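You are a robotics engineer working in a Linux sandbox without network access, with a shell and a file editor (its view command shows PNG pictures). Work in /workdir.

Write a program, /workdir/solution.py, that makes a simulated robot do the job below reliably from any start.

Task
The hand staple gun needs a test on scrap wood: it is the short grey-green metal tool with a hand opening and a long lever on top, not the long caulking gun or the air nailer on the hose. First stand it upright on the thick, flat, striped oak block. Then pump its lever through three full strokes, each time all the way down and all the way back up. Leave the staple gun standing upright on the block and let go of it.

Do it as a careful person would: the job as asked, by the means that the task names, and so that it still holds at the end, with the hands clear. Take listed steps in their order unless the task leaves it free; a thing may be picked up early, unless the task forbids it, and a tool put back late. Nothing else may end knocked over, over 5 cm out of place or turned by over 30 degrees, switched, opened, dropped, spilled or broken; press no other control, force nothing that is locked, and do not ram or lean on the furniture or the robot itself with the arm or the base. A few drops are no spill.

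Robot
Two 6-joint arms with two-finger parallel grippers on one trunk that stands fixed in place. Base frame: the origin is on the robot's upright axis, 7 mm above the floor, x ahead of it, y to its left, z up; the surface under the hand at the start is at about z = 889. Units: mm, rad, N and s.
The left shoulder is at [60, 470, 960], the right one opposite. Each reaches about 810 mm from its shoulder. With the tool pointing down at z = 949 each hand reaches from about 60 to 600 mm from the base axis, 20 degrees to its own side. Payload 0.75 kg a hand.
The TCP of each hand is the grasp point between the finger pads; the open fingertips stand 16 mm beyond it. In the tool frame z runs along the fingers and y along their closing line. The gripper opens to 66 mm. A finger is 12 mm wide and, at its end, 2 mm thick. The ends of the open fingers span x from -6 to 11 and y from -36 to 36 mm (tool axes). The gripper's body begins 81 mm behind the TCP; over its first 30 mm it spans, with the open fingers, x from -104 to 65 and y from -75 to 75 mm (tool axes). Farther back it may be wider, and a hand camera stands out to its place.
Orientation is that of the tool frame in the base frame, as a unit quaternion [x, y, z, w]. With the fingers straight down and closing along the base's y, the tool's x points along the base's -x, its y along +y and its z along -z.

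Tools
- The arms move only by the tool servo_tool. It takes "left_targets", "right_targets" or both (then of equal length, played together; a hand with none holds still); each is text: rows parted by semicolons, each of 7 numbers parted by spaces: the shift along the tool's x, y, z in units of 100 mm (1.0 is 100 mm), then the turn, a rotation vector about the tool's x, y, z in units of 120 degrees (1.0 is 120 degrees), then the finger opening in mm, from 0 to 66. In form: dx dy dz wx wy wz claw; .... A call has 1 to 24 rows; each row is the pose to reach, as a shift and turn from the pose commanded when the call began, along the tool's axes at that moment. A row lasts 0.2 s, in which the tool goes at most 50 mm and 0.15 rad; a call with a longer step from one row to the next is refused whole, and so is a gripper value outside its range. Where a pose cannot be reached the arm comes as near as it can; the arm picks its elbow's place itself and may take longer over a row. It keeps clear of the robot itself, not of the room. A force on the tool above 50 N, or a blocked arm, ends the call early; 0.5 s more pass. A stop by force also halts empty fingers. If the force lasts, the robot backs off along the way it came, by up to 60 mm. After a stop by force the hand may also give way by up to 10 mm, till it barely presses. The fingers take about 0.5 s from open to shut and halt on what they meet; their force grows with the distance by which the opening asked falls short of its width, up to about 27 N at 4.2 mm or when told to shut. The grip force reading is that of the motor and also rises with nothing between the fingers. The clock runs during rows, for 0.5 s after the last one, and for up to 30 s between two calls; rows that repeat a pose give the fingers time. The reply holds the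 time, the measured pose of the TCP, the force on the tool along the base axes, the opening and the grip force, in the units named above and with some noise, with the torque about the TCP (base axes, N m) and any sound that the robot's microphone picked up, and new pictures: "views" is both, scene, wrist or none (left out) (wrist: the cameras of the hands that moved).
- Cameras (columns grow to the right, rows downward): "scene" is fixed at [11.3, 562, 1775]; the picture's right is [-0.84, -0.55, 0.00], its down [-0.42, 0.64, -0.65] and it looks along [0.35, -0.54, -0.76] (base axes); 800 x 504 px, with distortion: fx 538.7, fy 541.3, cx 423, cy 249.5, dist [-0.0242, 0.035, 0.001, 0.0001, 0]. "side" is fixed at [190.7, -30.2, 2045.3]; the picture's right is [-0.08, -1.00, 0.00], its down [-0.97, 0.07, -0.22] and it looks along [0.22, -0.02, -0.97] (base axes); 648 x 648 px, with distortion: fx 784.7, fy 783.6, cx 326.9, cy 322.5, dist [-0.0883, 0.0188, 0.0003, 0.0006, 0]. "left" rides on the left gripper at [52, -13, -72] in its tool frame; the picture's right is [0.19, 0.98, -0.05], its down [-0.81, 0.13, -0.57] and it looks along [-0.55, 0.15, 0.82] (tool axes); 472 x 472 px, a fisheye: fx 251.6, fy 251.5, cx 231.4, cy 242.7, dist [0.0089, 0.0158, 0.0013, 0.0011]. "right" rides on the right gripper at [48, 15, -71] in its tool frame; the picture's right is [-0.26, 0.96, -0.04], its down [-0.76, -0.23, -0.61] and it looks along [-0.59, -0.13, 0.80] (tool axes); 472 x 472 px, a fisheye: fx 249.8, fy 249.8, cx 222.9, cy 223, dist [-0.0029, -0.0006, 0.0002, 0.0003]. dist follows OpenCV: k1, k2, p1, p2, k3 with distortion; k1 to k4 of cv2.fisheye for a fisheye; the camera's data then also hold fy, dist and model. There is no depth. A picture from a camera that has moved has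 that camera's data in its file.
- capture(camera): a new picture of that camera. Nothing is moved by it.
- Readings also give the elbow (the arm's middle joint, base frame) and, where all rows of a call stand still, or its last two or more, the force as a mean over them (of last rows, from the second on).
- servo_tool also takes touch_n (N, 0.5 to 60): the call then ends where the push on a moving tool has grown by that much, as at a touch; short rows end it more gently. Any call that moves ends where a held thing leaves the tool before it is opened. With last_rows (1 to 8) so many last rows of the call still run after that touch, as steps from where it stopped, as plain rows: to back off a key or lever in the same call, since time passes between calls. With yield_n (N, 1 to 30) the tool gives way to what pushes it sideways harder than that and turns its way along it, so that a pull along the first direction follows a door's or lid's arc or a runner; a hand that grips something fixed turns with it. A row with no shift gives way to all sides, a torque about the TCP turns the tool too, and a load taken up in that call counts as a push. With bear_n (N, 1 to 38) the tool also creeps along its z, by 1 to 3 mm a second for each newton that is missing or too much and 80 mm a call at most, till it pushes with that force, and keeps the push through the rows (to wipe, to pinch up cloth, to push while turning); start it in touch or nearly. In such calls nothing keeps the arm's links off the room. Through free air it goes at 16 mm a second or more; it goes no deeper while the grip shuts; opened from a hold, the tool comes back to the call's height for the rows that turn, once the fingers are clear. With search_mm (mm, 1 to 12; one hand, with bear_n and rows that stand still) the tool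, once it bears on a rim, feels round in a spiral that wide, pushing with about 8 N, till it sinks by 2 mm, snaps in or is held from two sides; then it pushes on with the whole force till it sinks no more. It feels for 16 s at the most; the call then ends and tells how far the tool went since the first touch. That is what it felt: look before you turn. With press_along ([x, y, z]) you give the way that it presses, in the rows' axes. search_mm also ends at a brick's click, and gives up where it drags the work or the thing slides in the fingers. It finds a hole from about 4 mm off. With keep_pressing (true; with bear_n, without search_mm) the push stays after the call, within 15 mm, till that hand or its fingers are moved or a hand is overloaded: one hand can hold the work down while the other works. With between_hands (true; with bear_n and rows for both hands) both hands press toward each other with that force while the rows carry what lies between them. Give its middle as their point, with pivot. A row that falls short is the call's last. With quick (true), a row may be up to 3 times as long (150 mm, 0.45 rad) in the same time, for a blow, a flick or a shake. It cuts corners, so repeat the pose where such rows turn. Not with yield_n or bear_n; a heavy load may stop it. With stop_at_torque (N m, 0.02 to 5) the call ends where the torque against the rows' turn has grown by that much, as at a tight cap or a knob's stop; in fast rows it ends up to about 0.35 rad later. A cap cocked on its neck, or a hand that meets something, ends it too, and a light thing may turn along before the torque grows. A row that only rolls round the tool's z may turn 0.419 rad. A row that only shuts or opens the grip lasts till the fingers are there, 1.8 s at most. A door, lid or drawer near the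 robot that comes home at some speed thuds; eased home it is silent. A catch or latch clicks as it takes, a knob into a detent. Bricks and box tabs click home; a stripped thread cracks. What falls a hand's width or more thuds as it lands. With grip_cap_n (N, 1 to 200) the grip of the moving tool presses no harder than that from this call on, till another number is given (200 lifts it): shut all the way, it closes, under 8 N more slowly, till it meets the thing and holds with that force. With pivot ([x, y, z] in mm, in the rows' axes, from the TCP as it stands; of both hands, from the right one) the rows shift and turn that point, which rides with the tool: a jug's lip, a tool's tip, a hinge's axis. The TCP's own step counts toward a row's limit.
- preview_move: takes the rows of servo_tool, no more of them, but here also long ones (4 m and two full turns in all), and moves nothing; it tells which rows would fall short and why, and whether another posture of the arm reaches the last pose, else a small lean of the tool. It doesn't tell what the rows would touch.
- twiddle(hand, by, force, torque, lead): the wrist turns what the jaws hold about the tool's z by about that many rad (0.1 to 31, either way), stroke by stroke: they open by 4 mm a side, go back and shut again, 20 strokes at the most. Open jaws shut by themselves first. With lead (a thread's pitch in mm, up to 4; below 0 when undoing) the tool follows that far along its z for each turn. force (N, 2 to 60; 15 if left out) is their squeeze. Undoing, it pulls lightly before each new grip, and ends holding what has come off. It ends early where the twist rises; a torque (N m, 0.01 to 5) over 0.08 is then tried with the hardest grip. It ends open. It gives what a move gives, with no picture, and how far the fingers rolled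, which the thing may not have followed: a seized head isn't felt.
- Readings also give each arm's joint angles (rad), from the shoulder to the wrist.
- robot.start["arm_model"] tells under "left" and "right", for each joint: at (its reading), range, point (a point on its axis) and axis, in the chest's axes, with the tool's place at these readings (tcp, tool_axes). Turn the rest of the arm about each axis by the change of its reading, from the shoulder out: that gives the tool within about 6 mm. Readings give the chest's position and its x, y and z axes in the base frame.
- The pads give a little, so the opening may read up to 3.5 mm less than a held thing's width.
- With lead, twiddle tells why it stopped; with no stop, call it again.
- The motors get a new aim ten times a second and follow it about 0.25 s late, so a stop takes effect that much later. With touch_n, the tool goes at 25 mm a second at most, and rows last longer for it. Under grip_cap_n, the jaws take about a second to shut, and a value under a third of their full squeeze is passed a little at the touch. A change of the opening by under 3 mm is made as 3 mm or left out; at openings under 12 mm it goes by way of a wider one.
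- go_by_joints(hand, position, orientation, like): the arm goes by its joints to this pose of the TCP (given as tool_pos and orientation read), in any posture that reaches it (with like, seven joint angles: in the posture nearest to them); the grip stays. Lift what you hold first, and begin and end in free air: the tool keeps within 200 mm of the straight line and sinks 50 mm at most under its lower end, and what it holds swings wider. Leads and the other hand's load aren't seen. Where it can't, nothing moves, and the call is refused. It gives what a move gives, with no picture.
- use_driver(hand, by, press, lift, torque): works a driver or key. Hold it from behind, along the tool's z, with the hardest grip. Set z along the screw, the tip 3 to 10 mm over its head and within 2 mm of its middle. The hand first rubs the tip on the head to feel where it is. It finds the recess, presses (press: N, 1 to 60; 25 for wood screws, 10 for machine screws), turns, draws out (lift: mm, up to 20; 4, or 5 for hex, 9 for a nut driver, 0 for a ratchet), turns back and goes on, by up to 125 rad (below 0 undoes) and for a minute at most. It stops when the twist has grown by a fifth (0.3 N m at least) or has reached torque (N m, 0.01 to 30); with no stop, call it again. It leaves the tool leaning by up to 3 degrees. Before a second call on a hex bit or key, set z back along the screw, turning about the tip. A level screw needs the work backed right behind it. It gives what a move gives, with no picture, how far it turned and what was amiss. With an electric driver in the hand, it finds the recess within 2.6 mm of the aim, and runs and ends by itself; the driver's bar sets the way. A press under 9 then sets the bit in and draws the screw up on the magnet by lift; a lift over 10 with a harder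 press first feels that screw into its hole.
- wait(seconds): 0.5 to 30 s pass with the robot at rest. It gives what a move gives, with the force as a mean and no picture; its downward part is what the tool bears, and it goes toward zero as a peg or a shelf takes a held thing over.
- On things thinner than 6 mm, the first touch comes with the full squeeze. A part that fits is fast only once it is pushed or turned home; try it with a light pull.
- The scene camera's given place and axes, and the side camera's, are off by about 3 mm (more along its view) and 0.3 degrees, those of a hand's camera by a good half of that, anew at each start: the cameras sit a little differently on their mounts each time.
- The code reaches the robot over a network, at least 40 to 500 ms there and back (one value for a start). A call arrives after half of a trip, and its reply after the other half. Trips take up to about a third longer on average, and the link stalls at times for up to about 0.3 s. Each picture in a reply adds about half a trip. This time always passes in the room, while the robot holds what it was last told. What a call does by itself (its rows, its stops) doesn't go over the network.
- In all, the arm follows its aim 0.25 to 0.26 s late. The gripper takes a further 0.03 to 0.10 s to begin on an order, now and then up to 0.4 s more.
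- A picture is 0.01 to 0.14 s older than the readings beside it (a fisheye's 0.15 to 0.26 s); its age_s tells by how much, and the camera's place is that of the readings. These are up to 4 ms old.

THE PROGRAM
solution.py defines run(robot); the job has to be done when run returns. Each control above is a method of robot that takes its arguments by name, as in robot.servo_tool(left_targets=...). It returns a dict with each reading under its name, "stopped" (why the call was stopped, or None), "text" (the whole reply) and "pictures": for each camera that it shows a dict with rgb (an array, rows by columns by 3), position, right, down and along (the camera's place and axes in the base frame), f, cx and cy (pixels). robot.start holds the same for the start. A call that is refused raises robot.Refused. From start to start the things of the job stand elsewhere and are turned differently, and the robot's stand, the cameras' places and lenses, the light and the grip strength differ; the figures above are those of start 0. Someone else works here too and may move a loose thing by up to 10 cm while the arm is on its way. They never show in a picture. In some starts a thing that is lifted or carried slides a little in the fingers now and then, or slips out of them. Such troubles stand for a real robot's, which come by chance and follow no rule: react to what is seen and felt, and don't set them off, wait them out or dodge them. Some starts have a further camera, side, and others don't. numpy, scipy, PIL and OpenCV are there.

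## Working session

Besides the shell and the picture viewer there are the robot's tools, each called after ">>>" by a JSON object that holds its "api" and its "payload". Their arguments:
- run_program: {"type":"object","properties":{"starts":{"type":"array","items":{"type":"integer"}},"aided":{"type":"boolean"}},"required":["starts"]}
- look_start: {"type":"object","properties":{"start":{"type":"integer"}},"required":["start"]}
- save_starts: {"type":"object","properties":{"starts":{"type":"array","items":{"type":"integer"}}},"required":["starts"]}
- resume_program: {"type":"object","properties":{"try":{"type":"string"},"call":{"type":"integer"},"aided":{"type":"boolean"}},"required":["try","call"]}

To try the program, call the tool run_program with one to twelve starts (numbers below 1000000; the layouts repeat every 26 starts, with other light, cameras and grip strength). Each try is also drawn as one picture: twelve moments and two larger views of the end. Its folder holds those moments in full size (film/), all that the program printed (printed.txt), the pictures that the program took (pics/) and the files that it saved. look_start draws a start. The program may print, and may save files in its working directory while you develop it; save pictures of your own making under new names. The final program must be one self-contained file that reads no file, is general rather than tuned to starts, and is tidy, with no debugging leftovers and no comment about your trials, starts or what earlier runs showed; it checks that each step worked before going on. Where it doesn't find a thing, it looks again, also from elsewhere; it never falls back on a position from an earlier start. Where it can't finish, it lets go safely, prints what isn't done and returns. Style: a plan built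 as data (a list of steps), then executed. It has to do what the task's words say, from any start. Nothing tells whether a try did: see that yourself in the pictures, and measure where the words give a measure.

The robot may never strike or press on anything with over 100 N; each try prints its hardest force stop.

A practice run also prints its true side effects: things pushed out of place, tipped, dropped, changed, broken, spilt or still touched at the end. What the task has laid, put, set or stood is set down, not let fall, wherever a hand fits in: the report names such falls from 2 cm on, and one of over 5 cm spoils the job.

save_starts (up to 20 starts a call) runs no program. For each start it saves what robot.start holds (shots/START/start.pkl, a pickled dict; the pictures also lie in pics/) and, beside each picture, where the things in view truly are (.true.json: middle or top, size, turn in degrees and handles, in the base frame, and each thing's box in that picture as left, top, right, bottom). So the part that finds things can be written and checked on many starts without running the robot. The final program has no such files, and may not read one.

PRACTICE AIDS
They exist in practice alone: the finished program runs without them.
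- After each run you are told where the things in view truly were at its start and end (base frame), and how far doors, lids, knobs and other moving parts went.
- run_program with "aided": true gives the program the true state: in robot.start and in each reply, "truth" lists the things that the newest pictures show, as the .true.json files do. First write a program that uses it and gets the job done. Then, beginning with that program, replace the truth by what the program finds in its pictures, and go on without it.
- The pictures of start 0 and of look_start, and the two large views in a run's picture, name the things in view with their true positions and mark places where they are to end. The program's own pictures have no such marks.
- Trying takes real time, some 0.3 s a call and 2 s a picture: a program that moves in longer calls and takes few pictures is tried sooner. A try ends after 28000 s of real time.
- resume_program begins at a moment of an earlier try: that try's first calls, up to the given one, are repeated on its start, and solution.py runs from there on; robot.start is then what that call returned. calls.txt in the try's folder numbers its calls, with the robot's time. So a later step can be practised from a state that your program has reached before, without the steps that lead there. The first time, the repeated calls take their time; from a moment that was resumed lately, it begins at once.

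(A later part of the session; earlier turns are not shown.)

```bash
cd /workdir && cat src/d_plan.py
```

```text
# ---------------------------------------------------------------- planning

FOOTPRINT = np.array([(x, y, 0.0) for x, y in product(np.linspace(-87.5, 87.5, 9), (-15, 15))])
GUN_HULL = gun_shape().points[::7]
GUN_TOP = 160.0
CENTRE_OF_GRAVITY = 14.0                # along the gun
PRESS_RADIUS = 122.0                    # from the lever's hinge to where it is pressed
CARRY_HEIGHT = 16.0                     # above the block


class Setback(Exception):
    """Something did not turn out as planned."""


def lacking(value, wanted, scale):
    """A cost that grows as the value falls short of what is wanted."""
    return (np.maximum(wanted - value, 0) / scale) ** 2


@dataclass
class Room:
    """What has been seen.  Its methods judge poses, or stacks of poses, of the gun."""
    gun: Thing
    block: Thing
    clutter: list
    brink: np.ndarray

    @property
    def size(self):
        return self.gun.size

    @property
    def bench_top(self):
        return self.block.pose[2, 3]

    @property
    def block_top(self):
        return self.bench_top + BLOCK_HEIGHT * self.size

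    def beyond_block(self, poses):
        points = place(inverse(self.block.pose) @ poses, FOOTPRINT * self.size)
        return (np.abs(points[..., :2]) - BLOCK_HALF * self.size).max(-1)

    def block_margin(self, poses):
        return -self.beyond_block(poses).max(-1)

    def block_gap(self, poses):
        return self.beyond_block(poses).min(-1)

    def brink_margin(self, poses):
        return place(inverse(self.brink), poses[..., :3, 3])[..., 0]

    def middle_margin(self, poses):
        middle = place(inverse(self.block.pose), poses[..., :3, 3])
        return (BLOCK_HALF * self.size - np.abs(middle[..., :2])).min(-1)

    def off_block_edge(self, poses):
        """How far the gun is from touching the block's side or from tipping over its edge."""
        return np.maximum(self.middle_margin(poses) - 20, self.block_gap(poses))

    def along_brink(self, poses):
        return place(inverse(self.brink) @ poses, FOOTPRINT * self.size)[..., 1]

    def straying(self, poses):
        """How far the gun is outside the stretch of bench between its present place and the block."""
        known, along = self.along_brink(np.array([self.gun.pose, self.block.pose])), self.along_brink(poses)
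        return np.maximum(along.max(-1) - known.max(), known.min() - along.min(-1)) * (self.block_gap(poses) > 0)

    def ground(self, pose):
        return self.block_top if self.middle_margin(pose) > 0 else self.bench_top

    def stance(self):
        """The gun's pose if it stood straight on what is under it."""
        pose = self.gun.pose
        return standing(*pose[:2, 3], self.ground(pose), yaw_of(pose))

    def gun_is_placed(self):
        pose = self.gun.pose
        return self.block_margin(pose) > 3 and abs(pose[2, 3] - self.block_top) < 8 and tilt_of(pose) < 6 * DEG

    @cached_property
    def clutter_field(self):
        corner = np.r_[self.clutter[0].middle[:2] - 330, self.bench_top]
        cells = corner + 6 * np.moveaxis(np.indices((111, 111, 34)), 0, -1)
        return corner, np.min([thing.distance(cells) for thing in self.clutter], 0)

    def clearance(self, poses, points):
        """Distance from the clutter of a body that is given by its points."""
        if not self.clutter:
            return np.full(poses.shape[:-2], np.inf)
        corner, field = self.clutter_field
        cells = np.clip(np.rint((place(poses, points) - corner) / 6).astype(int), 0, np.array(field.shape) - 1)
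        return field[tuple(np.moveaxis(cells, -1, 0))].min(-1)


@dataclass(frozen=True, eq=False)
class Grasp:
    hand: Arm
    pose: np.ndarray                    # of the tool, in the gun's frame
    cost: float
    lift_cost: float                    # far from its centre of gravity, the gun droops or cannot be lifted

    def tools(self, gun_poses):
        return self.hand.within_reach(gun_poses @ self.pose)[0]

    def taken_at(self, gun_pose, tool=None):
        """The grasp that results if the tool leans: its pitch stays, and the gun follows any other lean."""
        leaned = inverse(gun_pose) @ (self.tools(gun_pose) if tool is None else tool)
        axis = np.cross(leaned[:3, 1], self.pose[:3, 1])
        return replace(self, pose=nudged(leaned, np.r_[0, 0, 0, unit(axis) * np.arcsin(length(axis))]))

    def unleaned(self, tool, ground):
        """The standing pose of the gun for which `tools` gives that pose of the tool."""
        held = tool @ inverse(self.pose)
        stand = np.r_[held[:2, 3], ground, yaw_of(held)]
        for _ in range(8):
            trial = self.tools(standing(*stand))
            stand += [*(tool - trial)[:2, 3], 0, wrapped(yaw_of(held) - yaw_of(trial @ inverse(self.pose)))]
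        return standing(*stand)

    def effort(self, gun_poses, most_lean):
        """Cost of holding the gun in these poses."""
        tools = shift(z=8) @ gun_poses @ self.pose
        lean = self.hand.strain(tools) / most_lean
        return np.where(lean < 1, 3 * lean + 6 * lean ** 2, np.inf) + lacking(self.hand.leverage(tools), 180, 20)


def passing_gap(gun, tool, parts):
    """How near these parts of the hand come to the gun on the way down to that pose of the tool."""
    return gun.distance(place(shift(z=np.arange(0, 75, 5)) @ tool, np.vstack(parts))).min()


def grasps_for(hand, size):
    """Ways to hold the gun across its width, by the lever or by the head."""
    gun = Thing(gun_shape(), "steel", np.eye(4), size)
    radii = 130, 146 - 63 / size, 58, 45, 34, 24
    spots = np.array([*place(lever_frame(0), [(-radius, 0, 0) for radius in radii]), (68, 0, 102)])
    for spot, pitch, roll in product(spots, np.arange(-72, 73, 8) * DEG, (0, np.pi)):
        pose = shift(*spot * size) @ turn("y", np.pi - pitch) @ turn("z", roll) @ shift(z=6)
        gap, off_centre = passing_gap(gun, pose, hand.body), abs(spot[0] - CENTRE_OF_GRAVITY)
        if gap > 9 and (off_centre < 25 or pitch * spot[0] <= 0):
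            cost = lacking(gap, 25, 12) + (pitch / (50 * DEG)) ** 2 + min(off_centre / 12, 2.5)
            can_lift = abs(spot[0]) < 40 and pitch < 68 * DEG
            yield Grasp(hand, pose, cost, 12 * (off_centre > 25) if can_lift else np.inf)


def press_point(gun_poses, size, pressed):
    """Where the fingertips bear on the lever when it is pressed that far."""
    return place(gun_poses, size * place(lever_frame(pressed), [[-PRESS_RADIUS, 0, 5]]))[..., 0, :]


def fingertip(poses):
    """The spot of the shut fingers' end that bears on a level surface, as an offset from the TCP."""
    x, z = poses[..., :3, 0], poses[..., :3, 2]
    return 16 * z + (2.5 - 6 * np.clip(4 * x[..., 2:], -1, 1)) * x


def with_tip_at(poses, points):
    poses = poses.copy()
    poses[..., :3, 3] = points - fingertip(poses)
    return poses


@dataclass(frozen=True, eq=False)
class Press:
    """A way to press the lever with the shut fingertips."""
    hand: Arm
    pitch: float
    roll: float

    def pose(self, gun_poses, size, pressed=0.0):
        way = press_point(gun_poses, size, 0.0) - self.hand.shoulder
        tool = turn("z", np.arctan2(way[..., 1], way[..., 0])) @ turn("y", np.pi - self.pitch) @ turn("z", self.roll)
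        point = press_point(gun_poses, size, pressed)
        return with_tip_at(self.hand.within_reach(with_tip_at(tool, point + 8 * UP))[0], point)

    def creep_cost(self, gun_poses, room):
        """Under the strokes the gun creeps away from the shoulder, and it needs room for that."""
        outward = unit((gun_poses[:, :3, 3] - self.hand.shoulder)[:, :2])
        return lacking(room.block_margin(shift(*20 * outward.T) @ gun_poses), 18, 10)

    def cost(self, gun_poses, room):
        top, bottom = self.pose(gun_poses, room.size), self.pose(gun_poses, room.size, LEVER_TRAVEL)
        lean = self.hand.strain(np.array([shift(z=20) @ top, bottom, shift(z=-90) @ bottom])).max(0)
        way = top[..., :3, 3] - self.hand.shoulder
        crosswise = np.sin(np.arctan2(way[..., 1], way[..., 0]) - yaw_of(gun_poses))
        cost = np.where(lean > 8 * DEG, np.inf, (self.pitch / (50 * DEG)) ** 2 + 0.2 * abs(self.roll))
        cost += (1.5 * crosswise ** 2 + (tilt_of(bottom) - tilt_of(top) + lean) / (6 * DEG)
                 + lacking(self.hand.leverage(bottom), 260, 50))
        fine, body = np.isfinite(cost), np.vstack(self.hand.body)[::2]
        gap = np.inf
        for tool, pressed in ((top, 0.0), (bottom, LEVER_TRAVEL)):
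            own = place(inverse(gun_poses[fine]) @ tool[fine], body) / room.size
            gap = np.minimum(gap, gun_shape(pressed).distance(own).min(-1))
        cost[fine] += lacking(np.minimum(gap, room.clearance(bottom[fine], body)), 28, 6)
        return cost


def presses_for(hands):
    return [Press(*option) for option in product(hands, np.r_[0:49:12, 54:73:6] * DEG, (0, np.pi / 2, -np.pi / 2))]


def best_press(room, hands, most_cost=60):
    presses = presses_for(hands)
    costs = [press.cost(room.gun.pose[None], room)[0] for press in presses]
    return presses[np.argmin(costs)] if min(costs) < most_cost else None


def ends_of(start, goal):
    """Two standing poses as rows of x, y, z and yaw."""
    ends = np.array([np.r_[pose[:3, 3], yaw_of(pose)] for pose in (start, goal)])
    ends[:, 3] = np.unwrap(ends[:, 3])
    return ends


def path_through(corners):
    """Standing poses at short intervals through corners, which are rows of x, y, z and yaw."""
    legs = [np.linspace(first, last, int(length((last - first) * [1, 1, 1, 90]) / 12) + 2)[1:]
            for first, last in zip(corners, corners[1:])]
    return standing(*np.vstack([corners[0], *legs]).T)


def route_cost(room, grasp, tools):
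    """Cost of moving the held gun along these poses of the tool."""
    hand, poses = grasp.hand, tools @ inverse(grasp.pose)
    angles = hand.solve(tools)

    def nearness(distances, wanted, scale):
        return lacking(distances, np.minimum(distances[0] + 4 * np.arange(len(poses)), wanted), scale)

    low = poses[:, 2, 3] < room.block_top + CARRY_HEIGHT / 2
    worries = (nearness(room.clearance(poses, GUN_HULL * room.size), 35, 7),
               nearness(room.clearance(tools, hand.hull), 30, 7),
               nearness(room.off_block_edge(poses), 16, 4) * low,
               nearness(room.brink_margin(poses), 60, 12),
               lacking(-room.straying(poses), -15, 20),
               (tilt_of(poses) / (7 * DEG)) ** 2,
               (hand.within_reach(tools)[1] / DEG) ** 4,
               lacking(hand.to_limit(angles), 0.15, 0.025),
               lacking(angles[:, 4], 0.42, 0.08),
               lacking(-np.abs(np.diff(angles, axis=0)), -0.4, 0.1))
    return 0.03 * len(poses) + sum(worry.max() + 0.05 * worry.sum() for worry in worries)


def slide_route(room, grasp, start, goal):
    """The cheapest way found to slide the gun from one standing pose to another: cost and tool poses."""
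    def judged(corners):
        tools = grasp.tools(path_through(corners))
        return route_cost(room, grasp, tools), tools, corners

    first, last = ends_of(start, goal)
    long_way = last - [0, 0, 0, 2 * np.pi * np.sign(last[3] - first[3])]
    best = min((judged(np.linspace(first, end, 4)) for end in (last, long_way)), key=itemgetter(0))
    chance = np.random.default_rng(0)
    for spread in np.geomspace(50, 10, 100):
        if not 0.03 * len(best[1]) + 0.2 < best[0] < 300:
            break
        detour = np.pad(chance.normal(size=(2, 4)) * spread * [1, 1, 0, 1 / 120], ((1, 1), (0, 0)))
        best = min(best, judged(best[2] + detour), key=itemgetter(0))
    return best[:2]


def lift_route(room, grasp, start, goal):
    """The way up, across and down from one standing pose to another: cost and tool poses.

    So far out, the shoulder is too weak to raise the gun.  It may only yield; the elbow lifts."""
    corners = ends_of(start, goal)[[0, 0, 1, 1]]
    corners[1:3, 2] = room.block_top + CARRY_HEIGHT
    tools = grasp.tools(path_through(corners))
    shoulder = grasp.hand.solve(tools)[:, 1]
    shoulder = np.minimum(np.maximum.accumulate(shoulder), max(shoulder[0], shoulder[-1]))
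    tools = grasp.hand.with_shoulder_at(tools, shoulder)
    return route_cost(room, grasp, tools), tools


def resting_places(room):
    """The gun's present pose and others in which it may stand, on block or bench; their costs."""
    yaws = np.arange(0, 360, 12) * DEG
    x, y, yaw = np.meshgrid(np.arange(-90, 91, 15), np.arange(-60, 61, 15), yaws)
    on_block = (room.block.pose @ standing(x, y, BLOCK_HEIGHT * room.size, yaw)).reshape(-1, 4, 4)
    ends = np.array([room.gun.middle, room.block.middle])
    low, high = ends.min(0), ends.max(0)
    x, y, yaw = np.meshgrid(np.arange(low[0] - 160, high[0] + 40, 20), np.arange(low[1] - 50, high[1] + 50, 20), yaws)
    on_bench = standing(x, y, room.bench_top, yaw).reshape(-1, 4, 4)
    poses = np.concatenate([on_block[room.off_block_edge(on_block) > 15], on_bench[room.block_gap(on_bench) > 20]])
    gap, brink, stray = room.clearance(poses, GUN_HULL * room.size), room.brink_margin(poses), room.straying(poses)
    costs = (lacking(room.off_block_edge(poses), 40, 15) + lacking(gap, 50, 15) + lacking(brink, 85, 20)
             + lacking(-stray, -15, 20))
    keep = (gap > 15) & (brink > 42) & (stray < 50)
    return np.concatenate([room.gun.pose[None], poses[keep]]), np.r_[np.inf, costs[keep]]


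class Planner:
    """Finds the moves that bring the gun onto the block, to where its lever can be pressed.

    A move is a grasp and the stops that the gun makes in it.  Often no one grasp reaches both
    the gun and the block.  Places are given by their numbers; the gun now stands at number 0."""

    def __init__(self, room, hands, tried=()):
        self.room = room
        self.places, self.rest = resting_places(room)
        self.on_block = on_block = self.places[:, 2, 3] > room.bench_top + 20
        self.grasps = [grasp for hand in hands for grasp in grasps_for(hand, room.size)]
        self.take = np.array([5 + grasp.cost + 2 * grasp.effort(self.places, 32 * DEG) for grasp in self.grasps])
        for (number, grasp), other in product(enumerate(self.grasps), tried):
            self.take[number] += 2 * (grasp.hand is other.hand and apart(grasp.pose, other.pose) < 20)
        self.put = np.array([grasp.effort(self.places, 7 * DEG) for grasp in self.grasps]) + self.rest
        self.lift = np.array([self.best_lift(grasp)[:1] for grasp in self.grasps])
        margin = np.r_[0, room.block_margin(self.places[1:])]
        self.final = np.where(margin > 9, lacking(margin, 40, 15) + lacking(margin, 18, 6), np.inf)
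        goals = self.places[margin > 9]
        self.final[margin > 9] += np.min([press.cost(goals, room) + press.creep_cost(goals, room)
                                          for press in presses_for(hands)], 0)
        self.to_go = self.final
        for _ in range(6):
            to_block, to_bench = (np.min(self.put + self.to_go, 1, where=where, initial=np.inf, keepdims=True)
                                  for where in (on_block, ~on_block))
            onward = np.where(on_block, to_block, np.minimum(to_bench, to_block + self.lift))
            self.to_go = np.minimum(self.final, (self.take + onward).min(0))

    def moves(self):
        moves, here = [], 0
        while self.final[here] > self.to_go[here] or not moves:
            grasp, stops = self.next_move(here)
            if grasp is None or len(moves) > 6:
                raise Setback("no way was found to bring the staple gun onto the block")
            moves.append((grasp, self.places[stops]))
            here = stops[-1]
        return moves

    def next_move(self, here):
        """Try out the most promising moves from here; return the best one."""
        places, on_block = self.places, self.on_block
        climb = np.where(on_block == on_block[here], 0, np.where(on_block, self.lift, np.inf))
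        costs = self.take[:, here, None] + self.put + self.to_go + climb + 0.002 * apart(places, places[here])
        costs[:, here] = np.inf
        for number in np.flatnonzero(np.isfinite(self.take[:, here])):
            costs[number] += crowding(self.room, self.grasps[number], places[here])
        best = np.inf, None, None
        for tries in range(60):
            number, there = best_cell(-costs)
            if costs[number, there] + 0.5 + 0.15 * tries >= best[0]:
                break
            grasp = self.grasps[number].taken_at(places[here])
            extra, stops = self.way(grasp, here, there)
            best = min(best, (costs[number, there] - climb[number, there] + extra, grasp, stops), key=itemgetter(0))
            alike = apart(places, places[there]) < 60
            costs[:, alike] += 0.3
            costs[number, alike] = np.inf
        return best[1:]

    def way(self, grasp, here, there):
        """Cost and stops of the way between two places: slides, and one lift if it leads onto the block."""
        cost, stops = 0, [here, there]
        if self.on_block[there] != self.on_block[here]:
            cost, take_off, landing = self.best_lift(grasp, stops)
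            stops = [here, take_off, landing, there]
        for first, last in np.reshape(stops, (-1, 2)):
            if first != last and np.isfinite(cost):
                cost += slide_route(self.room, grasp, self.places[first], self.places[last])[0]
        return cost, stops

    def best_lift(self, grasp, ends=()):
        """Cost, take-off and landing of the best lift onto the block, on the way between the ends."""
        places, best = self.places, (np.inf, 0, 0)
        if np.isinf(grasp.lift_cost):
            return best
        pause = 0.5 + self.rest / 2 + grasp.effort(places, 7 * DEG) / 2
        for end in ends:
            pause += 0.003 * apart(places, places[end]) * (self.on_block == self.on_block[end])
            pause[end] = 0
        order = np.argsort(pause * np.random.default_rng(0).random(len(places)) ** 2)[:np.isfinite(pause).sum()]
        below, above = order[~self.on_block[order]][:200], order[self.on_block[order]][:200]
        if len(below) and len(above):
            before, after = (grasp.hand.solve(grasp.tools(places[numbers]))[:, 1] for numbers in (below, above))
            pauses = np.where(after > before[:, None] + 0.7 * DEG, pause[below, None] + pause[above], np.inf)
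            costs = pauses + 0.006 * apart(places[below, None], places[above])
            for _ in range(8):
                i, j = best_cell(-costs)
                if costs[i, j] + 0.8 >= best[0]:
                    break
                cost = costs[i, j] + lift_route(self.room, grasp, places[below[i]], places[above[j]])[0]
                best = min(best, (cost, below[i], above[j]))
                costs[apart(places[below], places[below[i]]) < 35] = np.inf
        return best[0] + grasp.lift_cost, *best[1:]


def crowding(room, grasp, gun_pose):
    """Cost of how near the hand comes to the gun in this grasp, and both of them to the clutter."""
    tool, gun = grasp.tools(gun_pose), replace(room.gun, pose=gun_pose)
    held = tool @ inverse(grasp.taken_at(gun_pose).pose)
    before, after = room.clearance(np.array([gun_pose, held]), GUN_HULL * room.size)
    return (lacking(passing_gap(gun, tool, grasp.hand.body), 14, 4)
            + lacking(passing_gap(gun, tool, finger_parts(OPEN)), 13, 2)
            + lacking(room.clearance(tool, grasp.hand.hull), 25, 7)
            + lacking(after, min(before, 20), 7) + (tilt_of(held) / (9 * DEG)) ** 2)
```

```bash
cd /workdir && cat src/a_geom.py src/b_arm.py src/e_act.py
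```

```text
"""Stand the staple gun on the oak block and pump its lever three times.

The gun, the block and the things near them are found by fitting box models to the edges in the
pictures.  From what is seen a plan is built as a list of steps and then executed.  Every step
checks its own result; where one fails, the robot lets go, looks again and plans anew.

Lengths are in mm and angles in rad.  A pose is a 4 x 4 matrix.
"""
from contextlib import suppress
from dataclasses import dataclass, replace
from functools import cached_property, lru_cache, wraps
from itertools import product
from operator import itemgetter

import cv2
import numpy as np
from scipy.spatial import cKDTree
from scipy.spatial.transform import Rotation

DEG = np.pi / 180
UP = np.array([0.0, 0.0, 1.0])


# ---------------------------------------------------------------- poses

def turn(axis, angle):
    """Pose (or stack of poses) that turns about the axis 'x', 'y' or 'z'."""
    angle = np.asarray(angle, float)
    i, j = {"x": (1, 2), "y": (2, 0), "z": (0, 1)}[axis]
    pose = np.tile(np.eye(4), angle.shape + (1, 1))
    pose[..., i, i] = pose[..., j, j] = np.cos(angle)
    pose[..., j, i] = np.sin(angle)
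    pose[..., i, j] = -np.sin(angle)
    return pose


def shift(x=0.0, y=0.0, z=0.0):
    """Pose (or stack of poses) that only shifts."""
    offset = np.stack(np.broadcast_arrays(x, y, z), -1)
    pose = np.tile(np.eye(4), offset.shape[:-1] + (1, 1))
    pose[..., :3, 3] = offset
    return pose


def nudged(pose, step):
    """The pose shifted by step[:3] and turned in place by the rotation vector step[3:]."""
    new = pose.copy()
    new[:3, 3] += step[:3]
    new[:3, :3] = cv2.Rodrigues(np.array(step[3:6], float))[0] @ pose[:3, :3]
    return new


def step_between(first, second):
    """The step with which `nudged` makes the second pose of the first."""
    rotation = Rotation.from_matrix(second[:3, :3] @ first[:3, :3].T).as_rotvec()
    return np.r_[second[:3, 3] - first[:3, 3], rotation]


def apart(first, second):
    """How far poses are apart, with a turn counting as the way of a point 90 mm off its axis."""
    return np.sqrt((((first - second) * [64, 64, 64, 1]) ** 2).sum((-1, -2)))


def inverse(pose):
    return np.linalg.inv(pose)


def place(pose, points):
    """Points given in the pose's own frame, in the frame around it."""
    points = np.asarray(points, float)
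    if pose.ndim == 2:
        return points @ pose[:3, :3].T + pose[:3, 3]
    return points @ np.swapaxes(pose[..., :3, :3], -1, -2) + pose[..., None, :3, 3]


def length(vectors):
    return np.linalg.norm(vectors, axis=-1)


def unit(vectors):
    return vectors / (length(vectors)[..., None] + 1e-9)


def wrapped(angle):
    return (angle + np.pi) % (2 * np.pi) - np.pi


def yaw_of(pose):
    return np.arctan2(pose[..., 1, 0], pose[..., 0, 0])


def tilt_of(pose):
    return np.arccos(np.clip(pose[..., 2, 2], -1, 1))


def standing(x, y, z, yaw):
    return shift(x, y, z) @ turn("z", yaw)


# ---------------------------------------------------------------- shapes

def box(x, y, z, rounding=0.5, frame=np.eye(4)):
    """A box between the given bounds as (pose of its middle, half sizes, edge rounding)."""
    bounds = np.array([x, y, z], float)
    return frame @ shift(*bounds.mean(1)), np.ptp(bounds, axis=1) / 2, rounding


class Shape:
    """A solid made of rounded boxes, with sample points along their edges."""

    def __init__(self, boxes, spacing):
        self.boxes = [(inverse(pose), half) for pose, half, _ in boxes]
        rows = []
        for number, (pose, half, rounding) in enumerate(boxes):
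            axes, inner = pose[:3, :3].T, half - rounding
            for i, one, other in product(range(3), (-1, 1), (-1, 1)):
                j, k = (i + 1) % 3, (i + 2) % 3
                count = max(1, round(2 * inner[i] / spacing))
                middle = pose[:3, 3] + one * inner[j] * axes[j] + other * inner[k] * axes[k]
                for along in ((np.arange(count) + 0.5) / count * 2 - 1) * inner[i]:
                    rows.append([*(middle + along * axes[i]), *axes[i], *(one * axes[j]),
                                 *(other * axes[k]), rounding, number])
        rows = np.array(rows)
        self.points, self.tangents, self.face_a, self.face_b = np.split(rows[:, :12], 4, axis=1)
        self.rounding, self.owner = rows[:, 12:13], rows[:, 13]
        self.middle = (self.points.min(0) + self.points.max(0)) / 2

    def distance(self, points):
        """Distance of the points from the solid, below zero inside it."""
        nearest = np.inf
        for to_box, half in self.boxes:
            excess = np.abs(place(to_box, points)) - half
            nearest = np.minimum(nearest, length(np.maximum(excess, 0)) + np.minimum(excess.max(-1), 0))
        return nearest

    def crossed(self, points, rays, owner=-1):
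        """Whether the solid lies ahead of each point on its ray, and whether behind it."""
        ahead, behind = np.zeros((2, len(points)), bool)
        for number, (to_box, half) in enumerate(self.boxes):
            start, way = place(to_box, points), rays @ to_box[:3, :3].T + 1e-9
            first, second = (-half - start) / way, (half - start) / way
            enter, leave = np.minimum(first, second).max(1), np.maximum(first, second).min(1)
            hit = (enter < leave) & (owner != number)
            ahead |= hit & (leave > 0)
            behind |= hit & (enter < 0)
        return ahead, behind

    def edges(self, eye):
        """Edges seen from the eye: points, tangents, outward normals, and which are outline."""
        sight = unit(eye - self.points)
        facing_a, facing_b = (self.face_a * sight).sum(1) > 0, (self.face_b * sight).sum(1) > 0
        rim, corner = facing_a != facing_b, unit(self.face_a + self.face_b)
        across = unit(np.cross(self.tangents, sight))
        across *= np.sign((across * corner).sum(1, keepdims=True))
        normals = np.where(rim[:, None], across, corner)
        points = self.points + self.rounding * normals
        hidden, backed = self.crossed(points + 1.2 * normals, sight, self.owner)
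        seen = (facing_a | facing_b) & ~hidden & (np.abs((self.tangents * sight).sum(1)) < 0.93)
        return points[seen], self.tangents[seen], across[seen], (rim & ~backed)[seen]


# The gun's frame: origin under the middle of its base, x toward its head, z up.  All shapes have
# their usual size here; the size that they have in this room is fitted.
LEVER_TRAVEL = 24 * DEG
BLOCK_HALF = np.array([130.0, 100.0])
BLOCK_HEIGHT = 38.0


def lever_frame(pressed):
    """Frame at the lever's hinge; the lever lies along its -x."""
    return shift(46.8, 0, 109.5) @ turn("y", 18 * DEG - pressed)


@lru_cache(maxsize=None)
def gun_shape(pressed=0.0):
    return Shape([box((-87.5, 87.5), (-15, 15), (0, 25), 1),
                  box((39.5, 87.5), (-15, 15), (21, 115), 3),
                  box((-87.5, -69), (-15, 15), (21, 72), 1),
                  box((-87.5, 36), (-15, 15), (67, 89), 4.5),
                  box((-146, -9), (-12.5, 12.5), (-5, 5), 3, lever_frame(pressed))], 6)


BLOCK = Shape([box((-130, 130), (-100, 100), (0, BLOCK_HEIGHT), 1.5)], 9)
BOARD = Shape([box((-160, 160), (-10, 10), (12, 114))], 9)
CRADLE = Shape([box((-140, 140), (-60, 60), (0, 12))]
               + [box((x - 15, x + 15), (y - 15, y + 15), (10, 61))
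                  for x, y in product((-115, 115), (-26, 26))], 9)
STAND = Shape([box((-260, 190), (-620, 620), (785, 860))], 20)


# ---------------------------------------------------------------- the arms' build

SIDES = ("left", "right")
OPEN = 66.0
RESERVE = 12.0                          # by which the wrist stays short of the arm's full stretch


def frustum(first, second, count=(3, 3, 5)):
    """Points that fill the solid between two rectangles, each (x0, x1, y0, y1, z)."""
    return np.array([(x, y, z) for x0, x1, y0, y1, z in np.linspace(first, second, count[2])
                     for x, y in product(np.linspace(x0, x1, count[0]), np.linspace(y0, y1, count[1]))])


def finger_parts(opening):
    inner = opening / 2
    tip, knee = (-4, 9, inner, inner + 3, 16), (-16, 20, inner + 3, inner + 42, -40)
    root = (-20, 24, inner + 4, inner + 42, -81)
    return [part * [1, sign, 1] for sign in (-1, 1)
            for part in (frustum(tip, knee, (3, 2, 7)), frustum(knee, root, (4, 2, 4)))]


def corner_angle(first, second, opposite):
    """The angle between two sides of a triangle."""
    return np.arccos(np.clip((first ** 2 + second ** 2 - opposite ** 2) / (2 * first * second), -1, 1))


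class Arm:
    """Kinematics and outline of one arm.  All its six angles count right-handed."""

    def __init__(self, start, side):
        model = start["arm_model"][side]
        points = np.array(model["point"]) + start["chest position"]
        self.side = side
        self.shoulder = points[1]
        upper = points[3] - points[1]
        self.upper, self.fore = length(upper), length(points[5] - points[3])
        self.tool = length(np.array(model["tcp"]) - model["point"][5])
        outward = np.cross(model["axis"][1], UP)
        self.crook = np.arctan2(upper @ outward, upper[2]) - model["at"][1]
        self.limits = np.delete(np.array(model["range"]), 2, 0)
        self.signs = np.where([1, 0, 0, 1, 0, 1], np.sign(model["axis"][0][2]), 1)
        camera = inverse(self.pose(start)) @ camera_pose(start["pictures"][side])
        self.body = [place(camera, frustum((-10, 10, -10, 10, 0), (-10, 10, -10, 10, -20), (3, 3, 3))),
                     frustum((-25, 25, -75, 75, -81), (-25, 25, -75, 75, -105), (4, 11, 2)),
                     frustum((-30, 30, -35, 35, -105), (-30, 30, -35, 35, -220)),
                     frustum((-104, -58, -23, 23, -81), (-104, -25, -23, 23, -135), (8, 3, 5))]
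        self.hull = np.vstack(finger_parts(OPEN) + self.body)

    def pose(self, reply):
        pose = shift(*reply[self.side + "_tool_pos"])
        pose[:3, :3] = Rotation.from_quat(reply[self.side + "_orientation"]).as_matrix()
        return pose

    def angles(self, reply):
        return np.delete(reply[self.side + "_joint angles"], 2) * self.signs

    def frames(self, angles):
        """Poses of the upper arm, the forearm and the tool."""
        waist, lift, elbow, roll, bend, twist = np.moveaxis(angles, -1, 0)
        upper = shift(*self.shoulder) @ turn("z", waist) @ turn("y", lift + self.crook)
        fore = upper @ shift(z=self.upper) @ turn("y", elbow - self.crook)
        wrist = fore @ shift(z=self.fore) @ turn("z", roll) @ turn("y", bend) @ turn("z", twist)
        return upper, fore, wrist @ shift(z=self.tool)

    def to_wrist(self, poses):
        return poses[..., :3, 3] - self.tool * poses[..., :3, 2] - self.shoulder

    def solve(self, poses):
        """Joint angles for tool poses."""
        wrist = self.to_wrist(poses)
        a, b, span = self.upper, self.fore, length(wrist)
        waist, slope = np.arctan2(wrist[..., 1], wrist[..., 0]), np.arccos(wrist[..., 2] / span)
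        lift = slope - corner_angle(a, span, b) - self.crook
        fore = slope + corner_angle(b, span, a)
        rest = turn("y", -fore) @ turn("z", -waist) @ poses
        return np.stack([waist, lift, fore - lift, np.arctan2(rest[..., 1, 2], rest[..., 0, 2]), tilt_of(rest),
                         np.arctan2(rest[..., 2, 1], -rest[..., 2, 0])], -1)

    def within_reach(self, poses, reserve=RESERVE):
        """Tool poses leaned about the TCP just as far as the arm's length asks for, and that lean."""
        outward, along = poses[..., :3, 3] - self.shoulder, poses[..., :3, 2]
        allowed = corner_angle(length(outward), self.tool, self.upper + self.fore - reserve)
        lean = np.maximum(np.arccos(np.clip((unit(outward) * along).sum(-1), -1, 1)) - allowed, 0)
        turns = Rotation.from_rotvec((unit(np.cross(along, outward)) * lean[..., None]).reshape(-1, 3))
        leaned = poses.copy()
        leaned[..., :3, :3] = turns.as_matrix().reshape(*lean.shape, 3, 3) @ poses[..., :3, :3]
        return leaned, lean

    def lifted(self, pose, ways):
        """The tool pose moved up.  Where the arm is too short for that, it first leans and then draws in."""
        first = np.minimum(ways, 60)
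        poses = shift(z=ways - first) @ self.within_reach(shift(z=first) @ pose)[0]
        wrist = self.to_wrist(poses)
        level = wrist * [1, 1, 0]
        allowed = np.sqrt(np.maximum((self.upper + self.fore - RESERVE) ** 2 - wrist[..., 2] ** 2, 0))
        return shift(*(unit(level) * np.minimum(allowed - length(level), 0)[..., None]).T) @ poses

    def to_limit(self, angles):
        return np.minimum(angles - self.limits[:, 0], self.limits[:, 1] - angles).min(-1)

    def strain(self, poses):
        """The lean that tool poses need; infinite near a joint's limit or a straight wrist."""
        leaned, lean = self.within_reach(poses)
        angles = self.solve(leaned)
        return np.where((self.to_limit(angles) > 0.15) & (angles[..., 4] > 0.3), lean, np.inf)

    def with_shoulder_at(self, poses, lift):
        """Tool poses shifted outward or inward until the shoulder has that angle."""
        wrist = self.to_wrist(poses)
        level, rise = wrist * [1, 1, 0], wrist[..., 2] - self.upper * np.cos(lift + self.crook)
        reach = self.upper * np.sin(lift + self.crook) + np.sqrt(np.maximum(self.fore ** 2 - rise ** 2, 0))
        return shift(*(unit(level) * reach[..., None] - level).T) @ poses

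    def leverage(self, poses):
        """The elbow's distance from the line from shoulder to TCP.

        Where it is short, the joints' friction reads as a large force and may stop the arm."""
        span = np.minimum(length(self.to_wrist(poses)), self.upper + self.fore - RESERVE)
        reach, along = poses[..., :3, 3] - self.shoulder, poses[..., :3, 2]
        dip = np.arcsin(unit(reach - self.tool * along)[..., 2]) - np.arcsin(unit(reach)[..., 2])
        return self.upper * np.sin(corner_angle(self.upper, span, self.fore) + dip)

    def link_parts(self, angles):
        upper, fore, _ = self.frames(angles)
        return [place(frame, frustum((-28, 28, -32, 32, 0), (-28, 28, -32, 32, size), (2, 2, 9)))
                for frame, size in ((upper, self.upper), (fore, self.fore))]

    def visible_parts(self, reply, camera):
        """Convex pieces of the arm that may hide things from the named camera."""
        pose, fingers = self.pose(reply), finger_parts(reply[self.side + "_opening"])
        if camera == self.side:
            return [place(pose, part) for part in fingers]
        return [place(pose, part) for part in fingers + self.body] + self.link_parts(self.angles(reply))


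# ---------------------------------------------------------------- moving

# By how much the shoulder (for each metre of reach) and the elbow hang under their commands
# while they yield and while they lift, with the hand empty and with the gun in it.
SAGS = {False: np.array([(0.5, 0.0), (4.8, 0.6)]) * DEG, True: np.array([(2.2, 0.0), (4.9, 1.1)]) * DEG}


class Stopped(Setback):
    """The robot ended a move early."""


def resumed(move):
    """Take a move up again a few times if it is stopped: the joints' friction alone can do that."""
    @wraps(move)
    def persisting(*arguments):
        for _ in range(3):
            with suppress(Stopped):
                return move(*arguments)
        return move(*arguments)
    return persisting


class Hand(Arm):
    """Moves one arm.  Goals are true poses: the arm's sag and the error of its readings are made up for."""

    def __init__(self, rig, side):
        super().__init__(rig.reply, side)
        self.rig, self.command, self.opening = rig, self.pose(rig.reply), OPEN
        self.skew = np.eye(4)           # the tool's true pose in the frame in which it is read
        self.grasp = None               # how the hand holds the gun

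    @property
    def read(self):
        return self.pose(self.rig.reply)

    @property
    def actual(self):
        return self.read @ self.skew

    @property
    def gap(self):
        return self.rig.reply[self.side + "_opening"]

    @property
    def force(self):
        return length(self.rig.reply[self.side + "_wrist_force"])

    @property
    def tip(self):
        return self.actual[:3, 3] + fingertip(self.actual)

    def lowest(self, poses):
        return place(poses, self.hull)[..., 2].min(-1)

    def park(self, goal):
        """Go to a pose high in free air, and there into the usual posture with an exactly known command."""
        with suppress(Stopped):
            self.swing(shift(z=-16) @ goal)
        with suppress(Setback):
            reply = self.rig.call("go_by_joints", hand=self.side, position=goal[:3, 3].tolist(),
                                  orientation=Rotation.from_matrix(goal[:3, :3]).as_quat().tolist(),
                                  like=np.insert(self.solve(goal) * self.signs, 2, 0).tolist())
            self.command = self.read if reply["stopped"] else goal
        if apart(self.read, goal) > 80:
            raise Setback(f"the {self.side} arm is stuck")

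    def drive(self, commands, pace):
        """Run through commanded poses at up to `pace` mm a row."""
        poses, previous = [], self.command
        for command in commands:
            step = step_between(previous, command)
            count = int(max(length(step[:3]) / pace, length(step[3:]) / min(pace / 130, 0.12))) + 1
            poses += [nudged(previous, step * (k + 1) / count) for k in range(count)]
            previous = command
        poses = self.within_reach(np.array(poses), 5.0)[0]
        for part in np.array_split(poses, -(-len(poses) // 24)):
            steps = inverse(self.command) @ part
            rows = np.c_[steps[:, :3, 3] / 100, Rotation.from_matrix(steps[:, :3, :3]).as_rotvec() / (120 * DEG),
                         np.full(len(part), self.opening)]
            text = "; ".join(" ".join(f"{value:.6f}" for value in row) for row in rows)
            reply = self.rig.call("servo_tool", **{self.side + "_targets": text})
            if reply["stopped"] or "out of reach" in reply["text"]:
                self.command = self.read
                raise Stopped(f"the {self.side} arm did not get there: {reply['stopped'] or 'out of reach'}")
            self.command = part[-1]

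    def push(self, goal):
        """A short move against something: the command keeps the lead that it has."""
        self.drive([nudged(goal @ inverse(self.skew), step_between(self.read, self.command))], 8)

    def follow(self, goals, pace=15, slack=2.5):
        """Go through the goals, but up to `slack` mm farther out if that spares the shoulder a lift."""
        yielding, lifting = SAGS[self.grasp is not None]
        commands, previous, share = [], self.solve(self.read), None
        for goal in self.within_reach(np.array(goals) @ inverse(self.skew), 7.0)[0]:
            angles, kept = self.solve(goal), self.with_shoulder_at(goal, previous[1])
            resting = apart(kept, goal) < (slack if angles[1] < previous[1] else 1.0)
            angles = np.clip(self.solve(kept) if resting else angles, *(self.limits + [0.04, -0.04]).T)
            last_share, share = share, 1.0 * (angles < previous)[1:3]
            if resting:
                share[0] = 0.3 + 0.4 * share[1]
            sag = (yielding + share * (lifting - yielding)) * [length(goal[:2, 3] - self.shoulder[:2]) / 1000, 1]
            reversing = last_share is None or abs(share[0] - last_share[0]) > 0.5
            commands += [self.frames(stage - np.pad(sag, (1, 3)))[2] for stage in [previous] * bool(reversing) + [angles]]
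            previous = angles
        self.drive(commands, pace)

    @resumed
    def settle(self, goal, tolerance):
        """Go to the goal and correct until the readings agree with it."""
        trim = np.zeros(3)
        for _ in range(4):
            self.follow([shift(*trim) @ goal])
            miss = goal[:3, 3] - self.actual[:3, 3]
            if length(miss) < tolerance:
                return
            trim += np.clip(0.8 * miss, -6, 6)
        if length(miss) > tolerance + 4:
            raise Setback(f"the {self.side} hand is held up")

    @resumed
    def swing(self, goal):
        """Go through free air by the joints, no lower than the two ends of the way."""
        ends = self.within_reach(np.array([self.read, goal @ inverse(self.skew)]))[0]
        poses = self.frames(np.linspace(*self.solve(ends), int(apart(*ends) / 30) + 2))[2]
        dip = np.linspace(*self.lowest(ends), len(poses)) - self.lowest(poses)
        self.follow((shift(z=np.maximum(dip, 0)) @ poses @ self.skew)[1:], 40)

    def way_up(self, pose, height):
        """Poses that lead from this one up until all of the hand is above that height."""
        ways = np.arange(0.0, 240, 4)
        way = ways[np.argmax(np.minimum(self.lowest(self.lifted(pose, ways)), height))]
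        return self.lifted(pose, np.linspace(0, way, int(way / 20) + 2)[1:])

    @resumed
    def rise(self, height):
        if self.lowest(self.actual) < height - 6:
            self.follow(self.way_up(self.actual, height), 20, 8)

    @resumed
    def set_fingers(self, opening):
        if opening != self.opening or not opening - 5 < self.gap < opening + 40:
            self.opening = opening
            self.drive([self.command] * 3, 10)


class Rig:
    """The robot with its latest readings, its hands and its cameras."""

    def __init__(self, robot):
        self.robot, self.reply = robot, robot.start
        self.hands = {side: Hand(self, side) for side in SIDES}
        self.fixed_cameras = [name for name in robot.start["pictures"] if name not in SIDES]
        self.last_views = {}

    def call(self, control, **arguments):
        try:
            self.reply = getattr(self.robot, control)(**arguments)
        except self.robot.Refused as refusal:
            raise Setback(f"{control} was refused: {refusal}") from refusal
        return self.reply

    def views(self, cameras):
        """New pictures.  Each camera is expected to be off its given pose as it was the last time."""
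        self.call("wait", seconds=0.5)
        views = []
        for name in cameras:
            parts = [part for hand in self.hands.values() for part in hand.visible_parts(self.reply, name)]
            view = View(name, self.robot.capture(camera=name)["pictures"][name], parts)
            if name in self.last_views:
                last = self.last_views[name]
                travel = length(step_between(last.given, view.given) / np.repeat([300, 1], 3))
                view.pose = view.expected = view.given @ inverse(last.given) @ last.pose
                view.doubt *= 0.1 if travel < 0.003 else min(0.45 + travel, 1)
            views.append(view)
        return views

    def learn(self, views):
        """Keep the cameras' fitted poses; a hand is off its readings as its camera is."""
        for view in views:
            self.last_views[view.name] = view
            if view.on_hand:
                hand = self.hands[view.name]
                hand.skew = inverse(hand.read) @ view.pose @ inverse(view.given) @ hand.read
```

View /workdir/v/a.png

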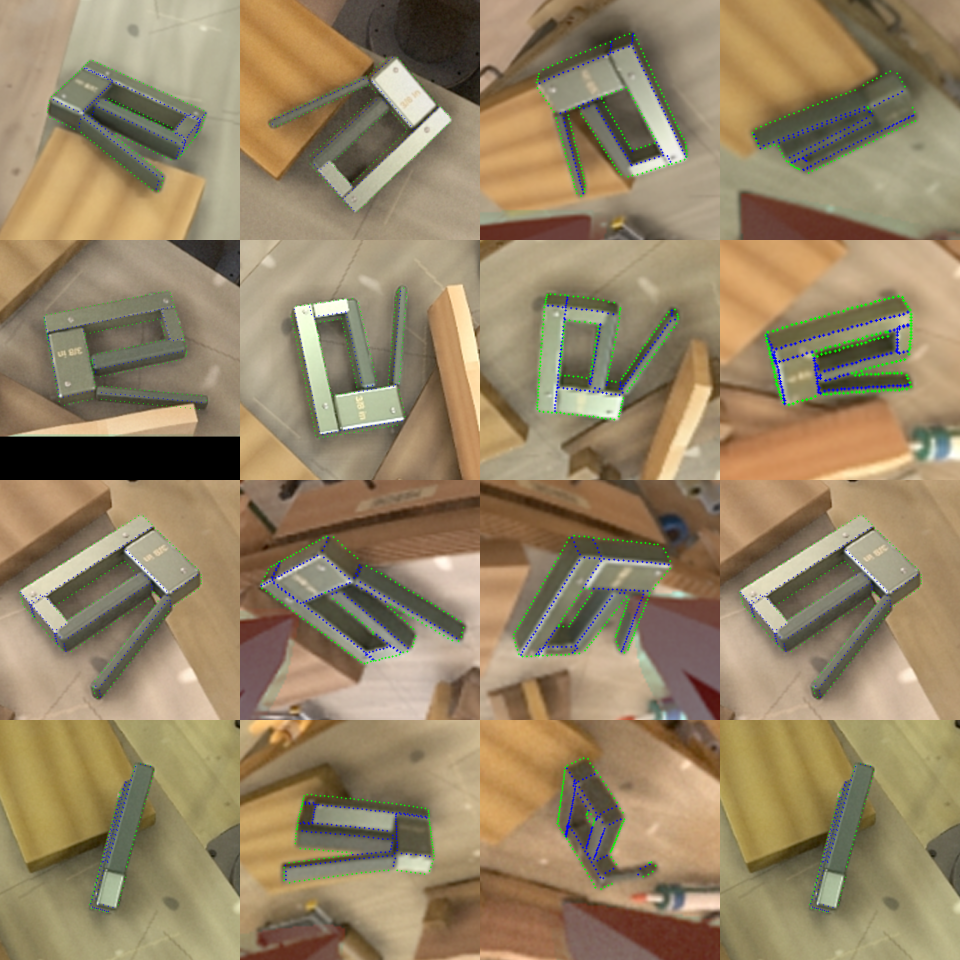

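```bash
cd /workdir && cat t_fall.py && cat exp/drop.py && cat exp/hooks.py && cat mkres.py && cat dev.py ed.py sg.sh
```

```text
from t_take import *
def fallen(run_,nth=0):
    j,r,log=state(run_,0)
    last=[l for l in log if 'SETBACK in survey' in l][nth]; c=int(last.split()[0])
    pre=[l for l in log if re.match(r'\d+ +look ',l) and int(l.split()[0])<=c][-1]
    g=np.array(re.search(r'look \[([^]]*)\]',pre)[1].split(),float); yaw=float(re.search(r'\] y([-0-9.]+)',pre)[1])
    j.room.gun=replace(j.room.gun,pose=standing(*g,yaw*DEG))
    W=[i for i in range(c) if r.L[i][0]=='wait'][-6:]
    at(j,r,W[0]); V=j.rig.views(j.rig.fixed_cameras); at(j,r,W[1]); V+=j.rig.views(SIDES)
    t0=time.time(); g0,b=find_work_again(V,j.room.gun,j.room.block); s0=support(V,g0,[b]); t1=time.time()
    g,b=find_fallen(V,j.room.gun,b); t=r.truth()
    print(run_,W[1],'upright sup %.2f %ds'%(s0,t1-t0),'fallen sup %.2f %ds'%(support(V,g,[b]),time.time()-t1),'err',g.to_room([0,0,57.5])-t['centre'],g.to_room([-27.5,0,133.7])-r.truth('staple gun lever')['centre'],'tilt %.0f'%(tilt_of(g.pose)/DEG),t.get('tilt'),'off',(g.middle-j.room.gun.middle).round())
    j.room=replace(j.room,gun=g,block=b); j.rig.learn(V)
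    pickle.dump(dict(gun=g.pose,size=g.size,block=b.pose,cl=[(c.shape is BOARD,c.pose) for c in j.room.clutter],brink=j.room.brink,start=int(run_.split('start')[1])%26),open(f'v/f{run_}.pkl','wb'))
    return np.hstack([cv2.resize(crop(v,[g],3,int(v.picture['f']*150/length(v.eye-g.middle))),(240,240),interpolation=cv2.INTER_AREA) for v in (V+V)[:4]])
if __name__=='__main__':
    from multiprocessing import Pool
    cv2.imwrite('v/a.png',np.vstack(Pool(2).map(fallen,sys.argv[1:])))


# ---- a slip-out, made by opening the fingers for a moment during the lift
_Q={}
def _lo(j,*a):
    if 'left' not in _Q:
        s=int(j.rig.robot.start['pictures']['scene']['cx']*100); c=np.random.default_rng(s); _Q['left']=c.uniform(-70,35); _Q['job']=j
_wrap(Job,'lift_over',before=_lo)
_f0=Hand.follow
def _follow(h,goals,*a,**k):
    j=_Q.get('job')
    if j and h.grasp:
        m=j.room.middle_margin(np.array(goals)@inverse(h.grasp.pose))
        if m.max()>_Q['left']:
            n=np.argmax(m>_Q['left'])+1; _Q['job']=None; _f0(h,goals[:n],*a,**k)
            _log('!! DROP at margin %d'%m[n-1]); h.opening=40; h.drive([h.command]*3,10); h.opening=0; h.drive([h.command]*3,10); return
    _f0(h,goals,*a,**k)
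Hand.follow=_follow


# ---- development hooks
import pickle as _pk, time as _time, traceback as _tb
np.set_printoptions(suppress=True,precision=1,linewidth=250)
HIDE=True; _run=run; _T={}; _N=[0]; _LOG=[]; _OUT=[None]
def _log(*a):
    print(_N[0],*a,file=_OUT[0],flush=True)
def _gname(g): return '%s%s x%d p%d%s'%(g.hand.side[0].upper(),'',g.pose[0,3],round(np.arcsin(g.pose[0,2])/DEG),'f' if g.pose[1,1]<0 else '')
def _tr():
    g=_T.get('staple gun'); l=_T.get('staple gun lever',{})
    return '' if not g else '| T %s y%.1f t%s lev %s'%(np.array(g['centre']),g['yaw'],g.get('tilt',0),l.get('now'))
class _Rec:
    def __init__(s,r): s.r=r; s.start=r.start; s.Refused=r.Refused; s.note('start',{},r.start)
    def note(s,n,k,rep):
        for t in rep.get('truth',[]): _T[t['name']]=t
        _LOG.append((n,k,{**rep,'pictures':{c:{a:b for a,b in p.items() if a!='rgb'} for c,p in rep.get('pictures',{}).items()}}))
    def __getattr__(s,n):
        def f(**k):
            rep=getattr(s.r,n)(**k); _N[0]+=1; s.note(n,k,rep); return rep
        return f
def _wrap(cls,name,before=None,after=None):
    old=getattr(cls,name)
    def new(self,*a,**k):
        if before: before(self,*a,**k)
        try: r=old(self,*a,**k)
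        except Setback as e:
            if not hasattr(e,'seen'): e.seen=1; _log('!! SETBACK in',name,str(e)[:130])
            raise
        finally:
            if after: after(self,*a,**k)
        return r
    new.__name__=name; setattr(cls,name,new)
_D=[1,1,1,DEG,DEG,DEG]
_G=[None]
def _bfollow(h,goals,*a,**k): _G[0]=np.array(goals).reshape(-1,4,4)[-1]
def _adrive(h,*a,**k):
    F=np.array(h.rig.reply[h.side+'_wrist_force']); o=unit((h.read[:3,3]-h.shoulder)*[1,1,0]); R=np.array([o,np.cross(UP,o),UP])
    _log('    mv',h.side[0],'z%.1f'%h.actual[2,3],'' if _G[0] is None else 'e%d,%d,%d'%tuple((R@(h.actual[:3,3]-_G[0][:3,3])).round()),'d%d'%h.leverage(h.read),'L%d'%(h.command[2,3]-h.read[2,3]),'F%d,%d,%d'%tuple(R@F),'g%.0f'%h.gap,_tr()); _G[0]=None
def _alook(j,*a,**k):
    r=j.room
    if r is None: return
    V=list(j.rig.last_views.values()); g=r.gun; o=''
    if 'staple gun' in _T:
        t=_T['staple gun']; o='err %s %.1f'%(g.to_room([0,0,57.5])-t['centre'],wrapped(yaw_of(g.pose)-t['yaw']*DEG)/DEG)
    _log('  look',g.pose[:3,3],'y%.1f r%.1f p%.1f'%(yaw_of(g.pose)/DEG,g.pose[2,1]/DEG,-g.pose[2,0]/DEG),o,'sup',' '.join('%s%.2f/%d'%(v.name[:2],support([v],g,[r.block]),v.evidence(g,[r.block])[1]) for v in V),'blk %.2f lv%d'%(support(V,r.block,[g]),round(j.lever_angle()/DEG)),'skew',step_between(j.hand.read,j.hand.actual)/_D if j.hand else '',_tr())
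_wrap(Hand,'drive',after=_adrive); _wrap(Hand,'follow',before=_bfollow); _wrap(Hand,'push',before=_bfollow)
_wrap(Job,'plan')
for _n in ('look','survey'): _wrap(Job,_n,after=_alook)
for _n in ('take','slide','lift_over','reach_lever','press_down','let_up','finish','let_go','lower','get_clear','set_down','bear_down','stand_up','search'):
    if hasattr(Job,_n): _wrap(Job,_n,before=lambda j,*a,_n=_n,**k:_log('STEP',_n,*[_gname(x) if isinstance(x,Grasp) else np.r_[x[:3,3],yaw_of(x)/DEG] if isinstance(x,np.ndarray) and x.shape==(4,4) else '' for x in a],'cpu %.0f'%_time.process_time()))
def run(robot):
    _OUT[0]=_OUT[0] or open('log.txt','w')
    if 'left' not in robot.start['pictures']:
        for c in ('scene','side','left','right'):
            try: robot.start['pictures'].update(robot.capture(camera=c)['pictures'])
            except robot.Refused: pass
    if HIDE and int(robot.start['pictures']['scene']['f']*10)%2: robot.start['pictures'].pop('side',None); _log('NO SIDE')
    try: _run(_Rec(robot))
    except Exception: _log(_tb.format_exc()); raise
    finally:
        print(' / '.join(l.strip().replace('!! SETBACK in ','').replace('did not get there: ','')
.replace('drive the ','').replace(' arm stopped in row','').replace(' hand): the force on the tool passed its limit at','').replace('the staple gun','gun')[:48] for l in open('log.txt') if '!!' in l)[:400])
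        if type(robot).__name__!='Replay': _pk.dump(_LOG,open('rec.pkl','wb'))
# python mkres.py RUN CALL exp/file.py -> solution.py with COMMAND dict for resume
from t_tau2 import *
run_,call,f=sys.argv[1],int(sys.argv[2]),sys.argv[3]; CC={}
for i,a,C,rep in replay(run_):
    if i<=call: CC[a.side]=C.tolist()
open('exp/_r.py','w').write('\nCOMMAND=%r\n'%CC+open(f).read()); os.system('./build.sh exp/_r.py')
import glob,time,sys,os
os.environ.setdefault('OPENBLAS_NUM_THREADS','1')
for _f in sorted(glob.glob('/workdir/src/*.py')): exec(compile(open(_f).read(),_f,'exec'))
cv2.setNumThreads(1)
from common import load,starts,pickle
from mont import mont
np.set_printoptions(suppress=True,precision=2,linewidth=200)
def truthposes(th):
    g=th['staple gun']; b=th['oak worktop offcut']; s=b['size'][0]/260; z=g['foot_top_z'][0]
    return standing(*g['centre'][:2],z,g['yaw']*DEG),standing(*b['centre'][:2],z,b['yaw']*DEG),s
def mkview(arms,rep,n): return View(n,rep['pictures'][n],[p for a in arms for p in a.visible_parts(rep,n)])
def draw(view,things,K=1,brink=None):
    im=view.picture['rgb'][...,::-1]; im=(255*(im/255.)**0.75).astype('uint8'); im[...,2]=np.where(view.clear>0,im[...,2],im[...,2]//2+70)
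    im=cv2.resize(im,None,fx=K,fy=K,interpolation=cv2.INTER_CUBIC)
    for t in things:
        _,px,_,_,o=view.outline(t,without(things,t))
        for (u,v),oo in zip((px+.5)*K,o):
            if oo or K>1: cv2.circle(im,(int(u),int(v)),1,(0,255,0) if oo else (255,0,0),-1)
    if brink is not None:
        for u,v in (view.project(place(brink,[[0,y,0] for y in range(-300,700,20)]))+.5)*K: cv2.circle(im,(int(u),int(v)),2,(255,255,0),-1)
    return im
def err(t,T,sym=False):
    d=t.pose[:3,3]-T[:3,3]; a=wrapped(yaw_of(t.pose)-yaw_of(T)); a=wrapped(2*a)/2 if sym else a
    return np.r_[d,a/DEG].round(1)
def sub(f,a,b):
    f='/workdir/src/'+{'a':'a_geom','b':'b_arm','c':'c_vision','d':'d_plan','e':'e_act','f':'f_job'}[f]+'.py' if len(f)==1 else f
    s=open(f).read(); assert s.count(a)==1,(f,a,s.count(a)); open(f,'w').write(s.replace(a,b))
#!/bin/sh
/workdir/lg.sh "$@" | sed -E 's/skew( \[[^]]*\])?//; s/did not get there: stopped in//; s/ lv-?[0-2] / /' | cut -c1-170
```

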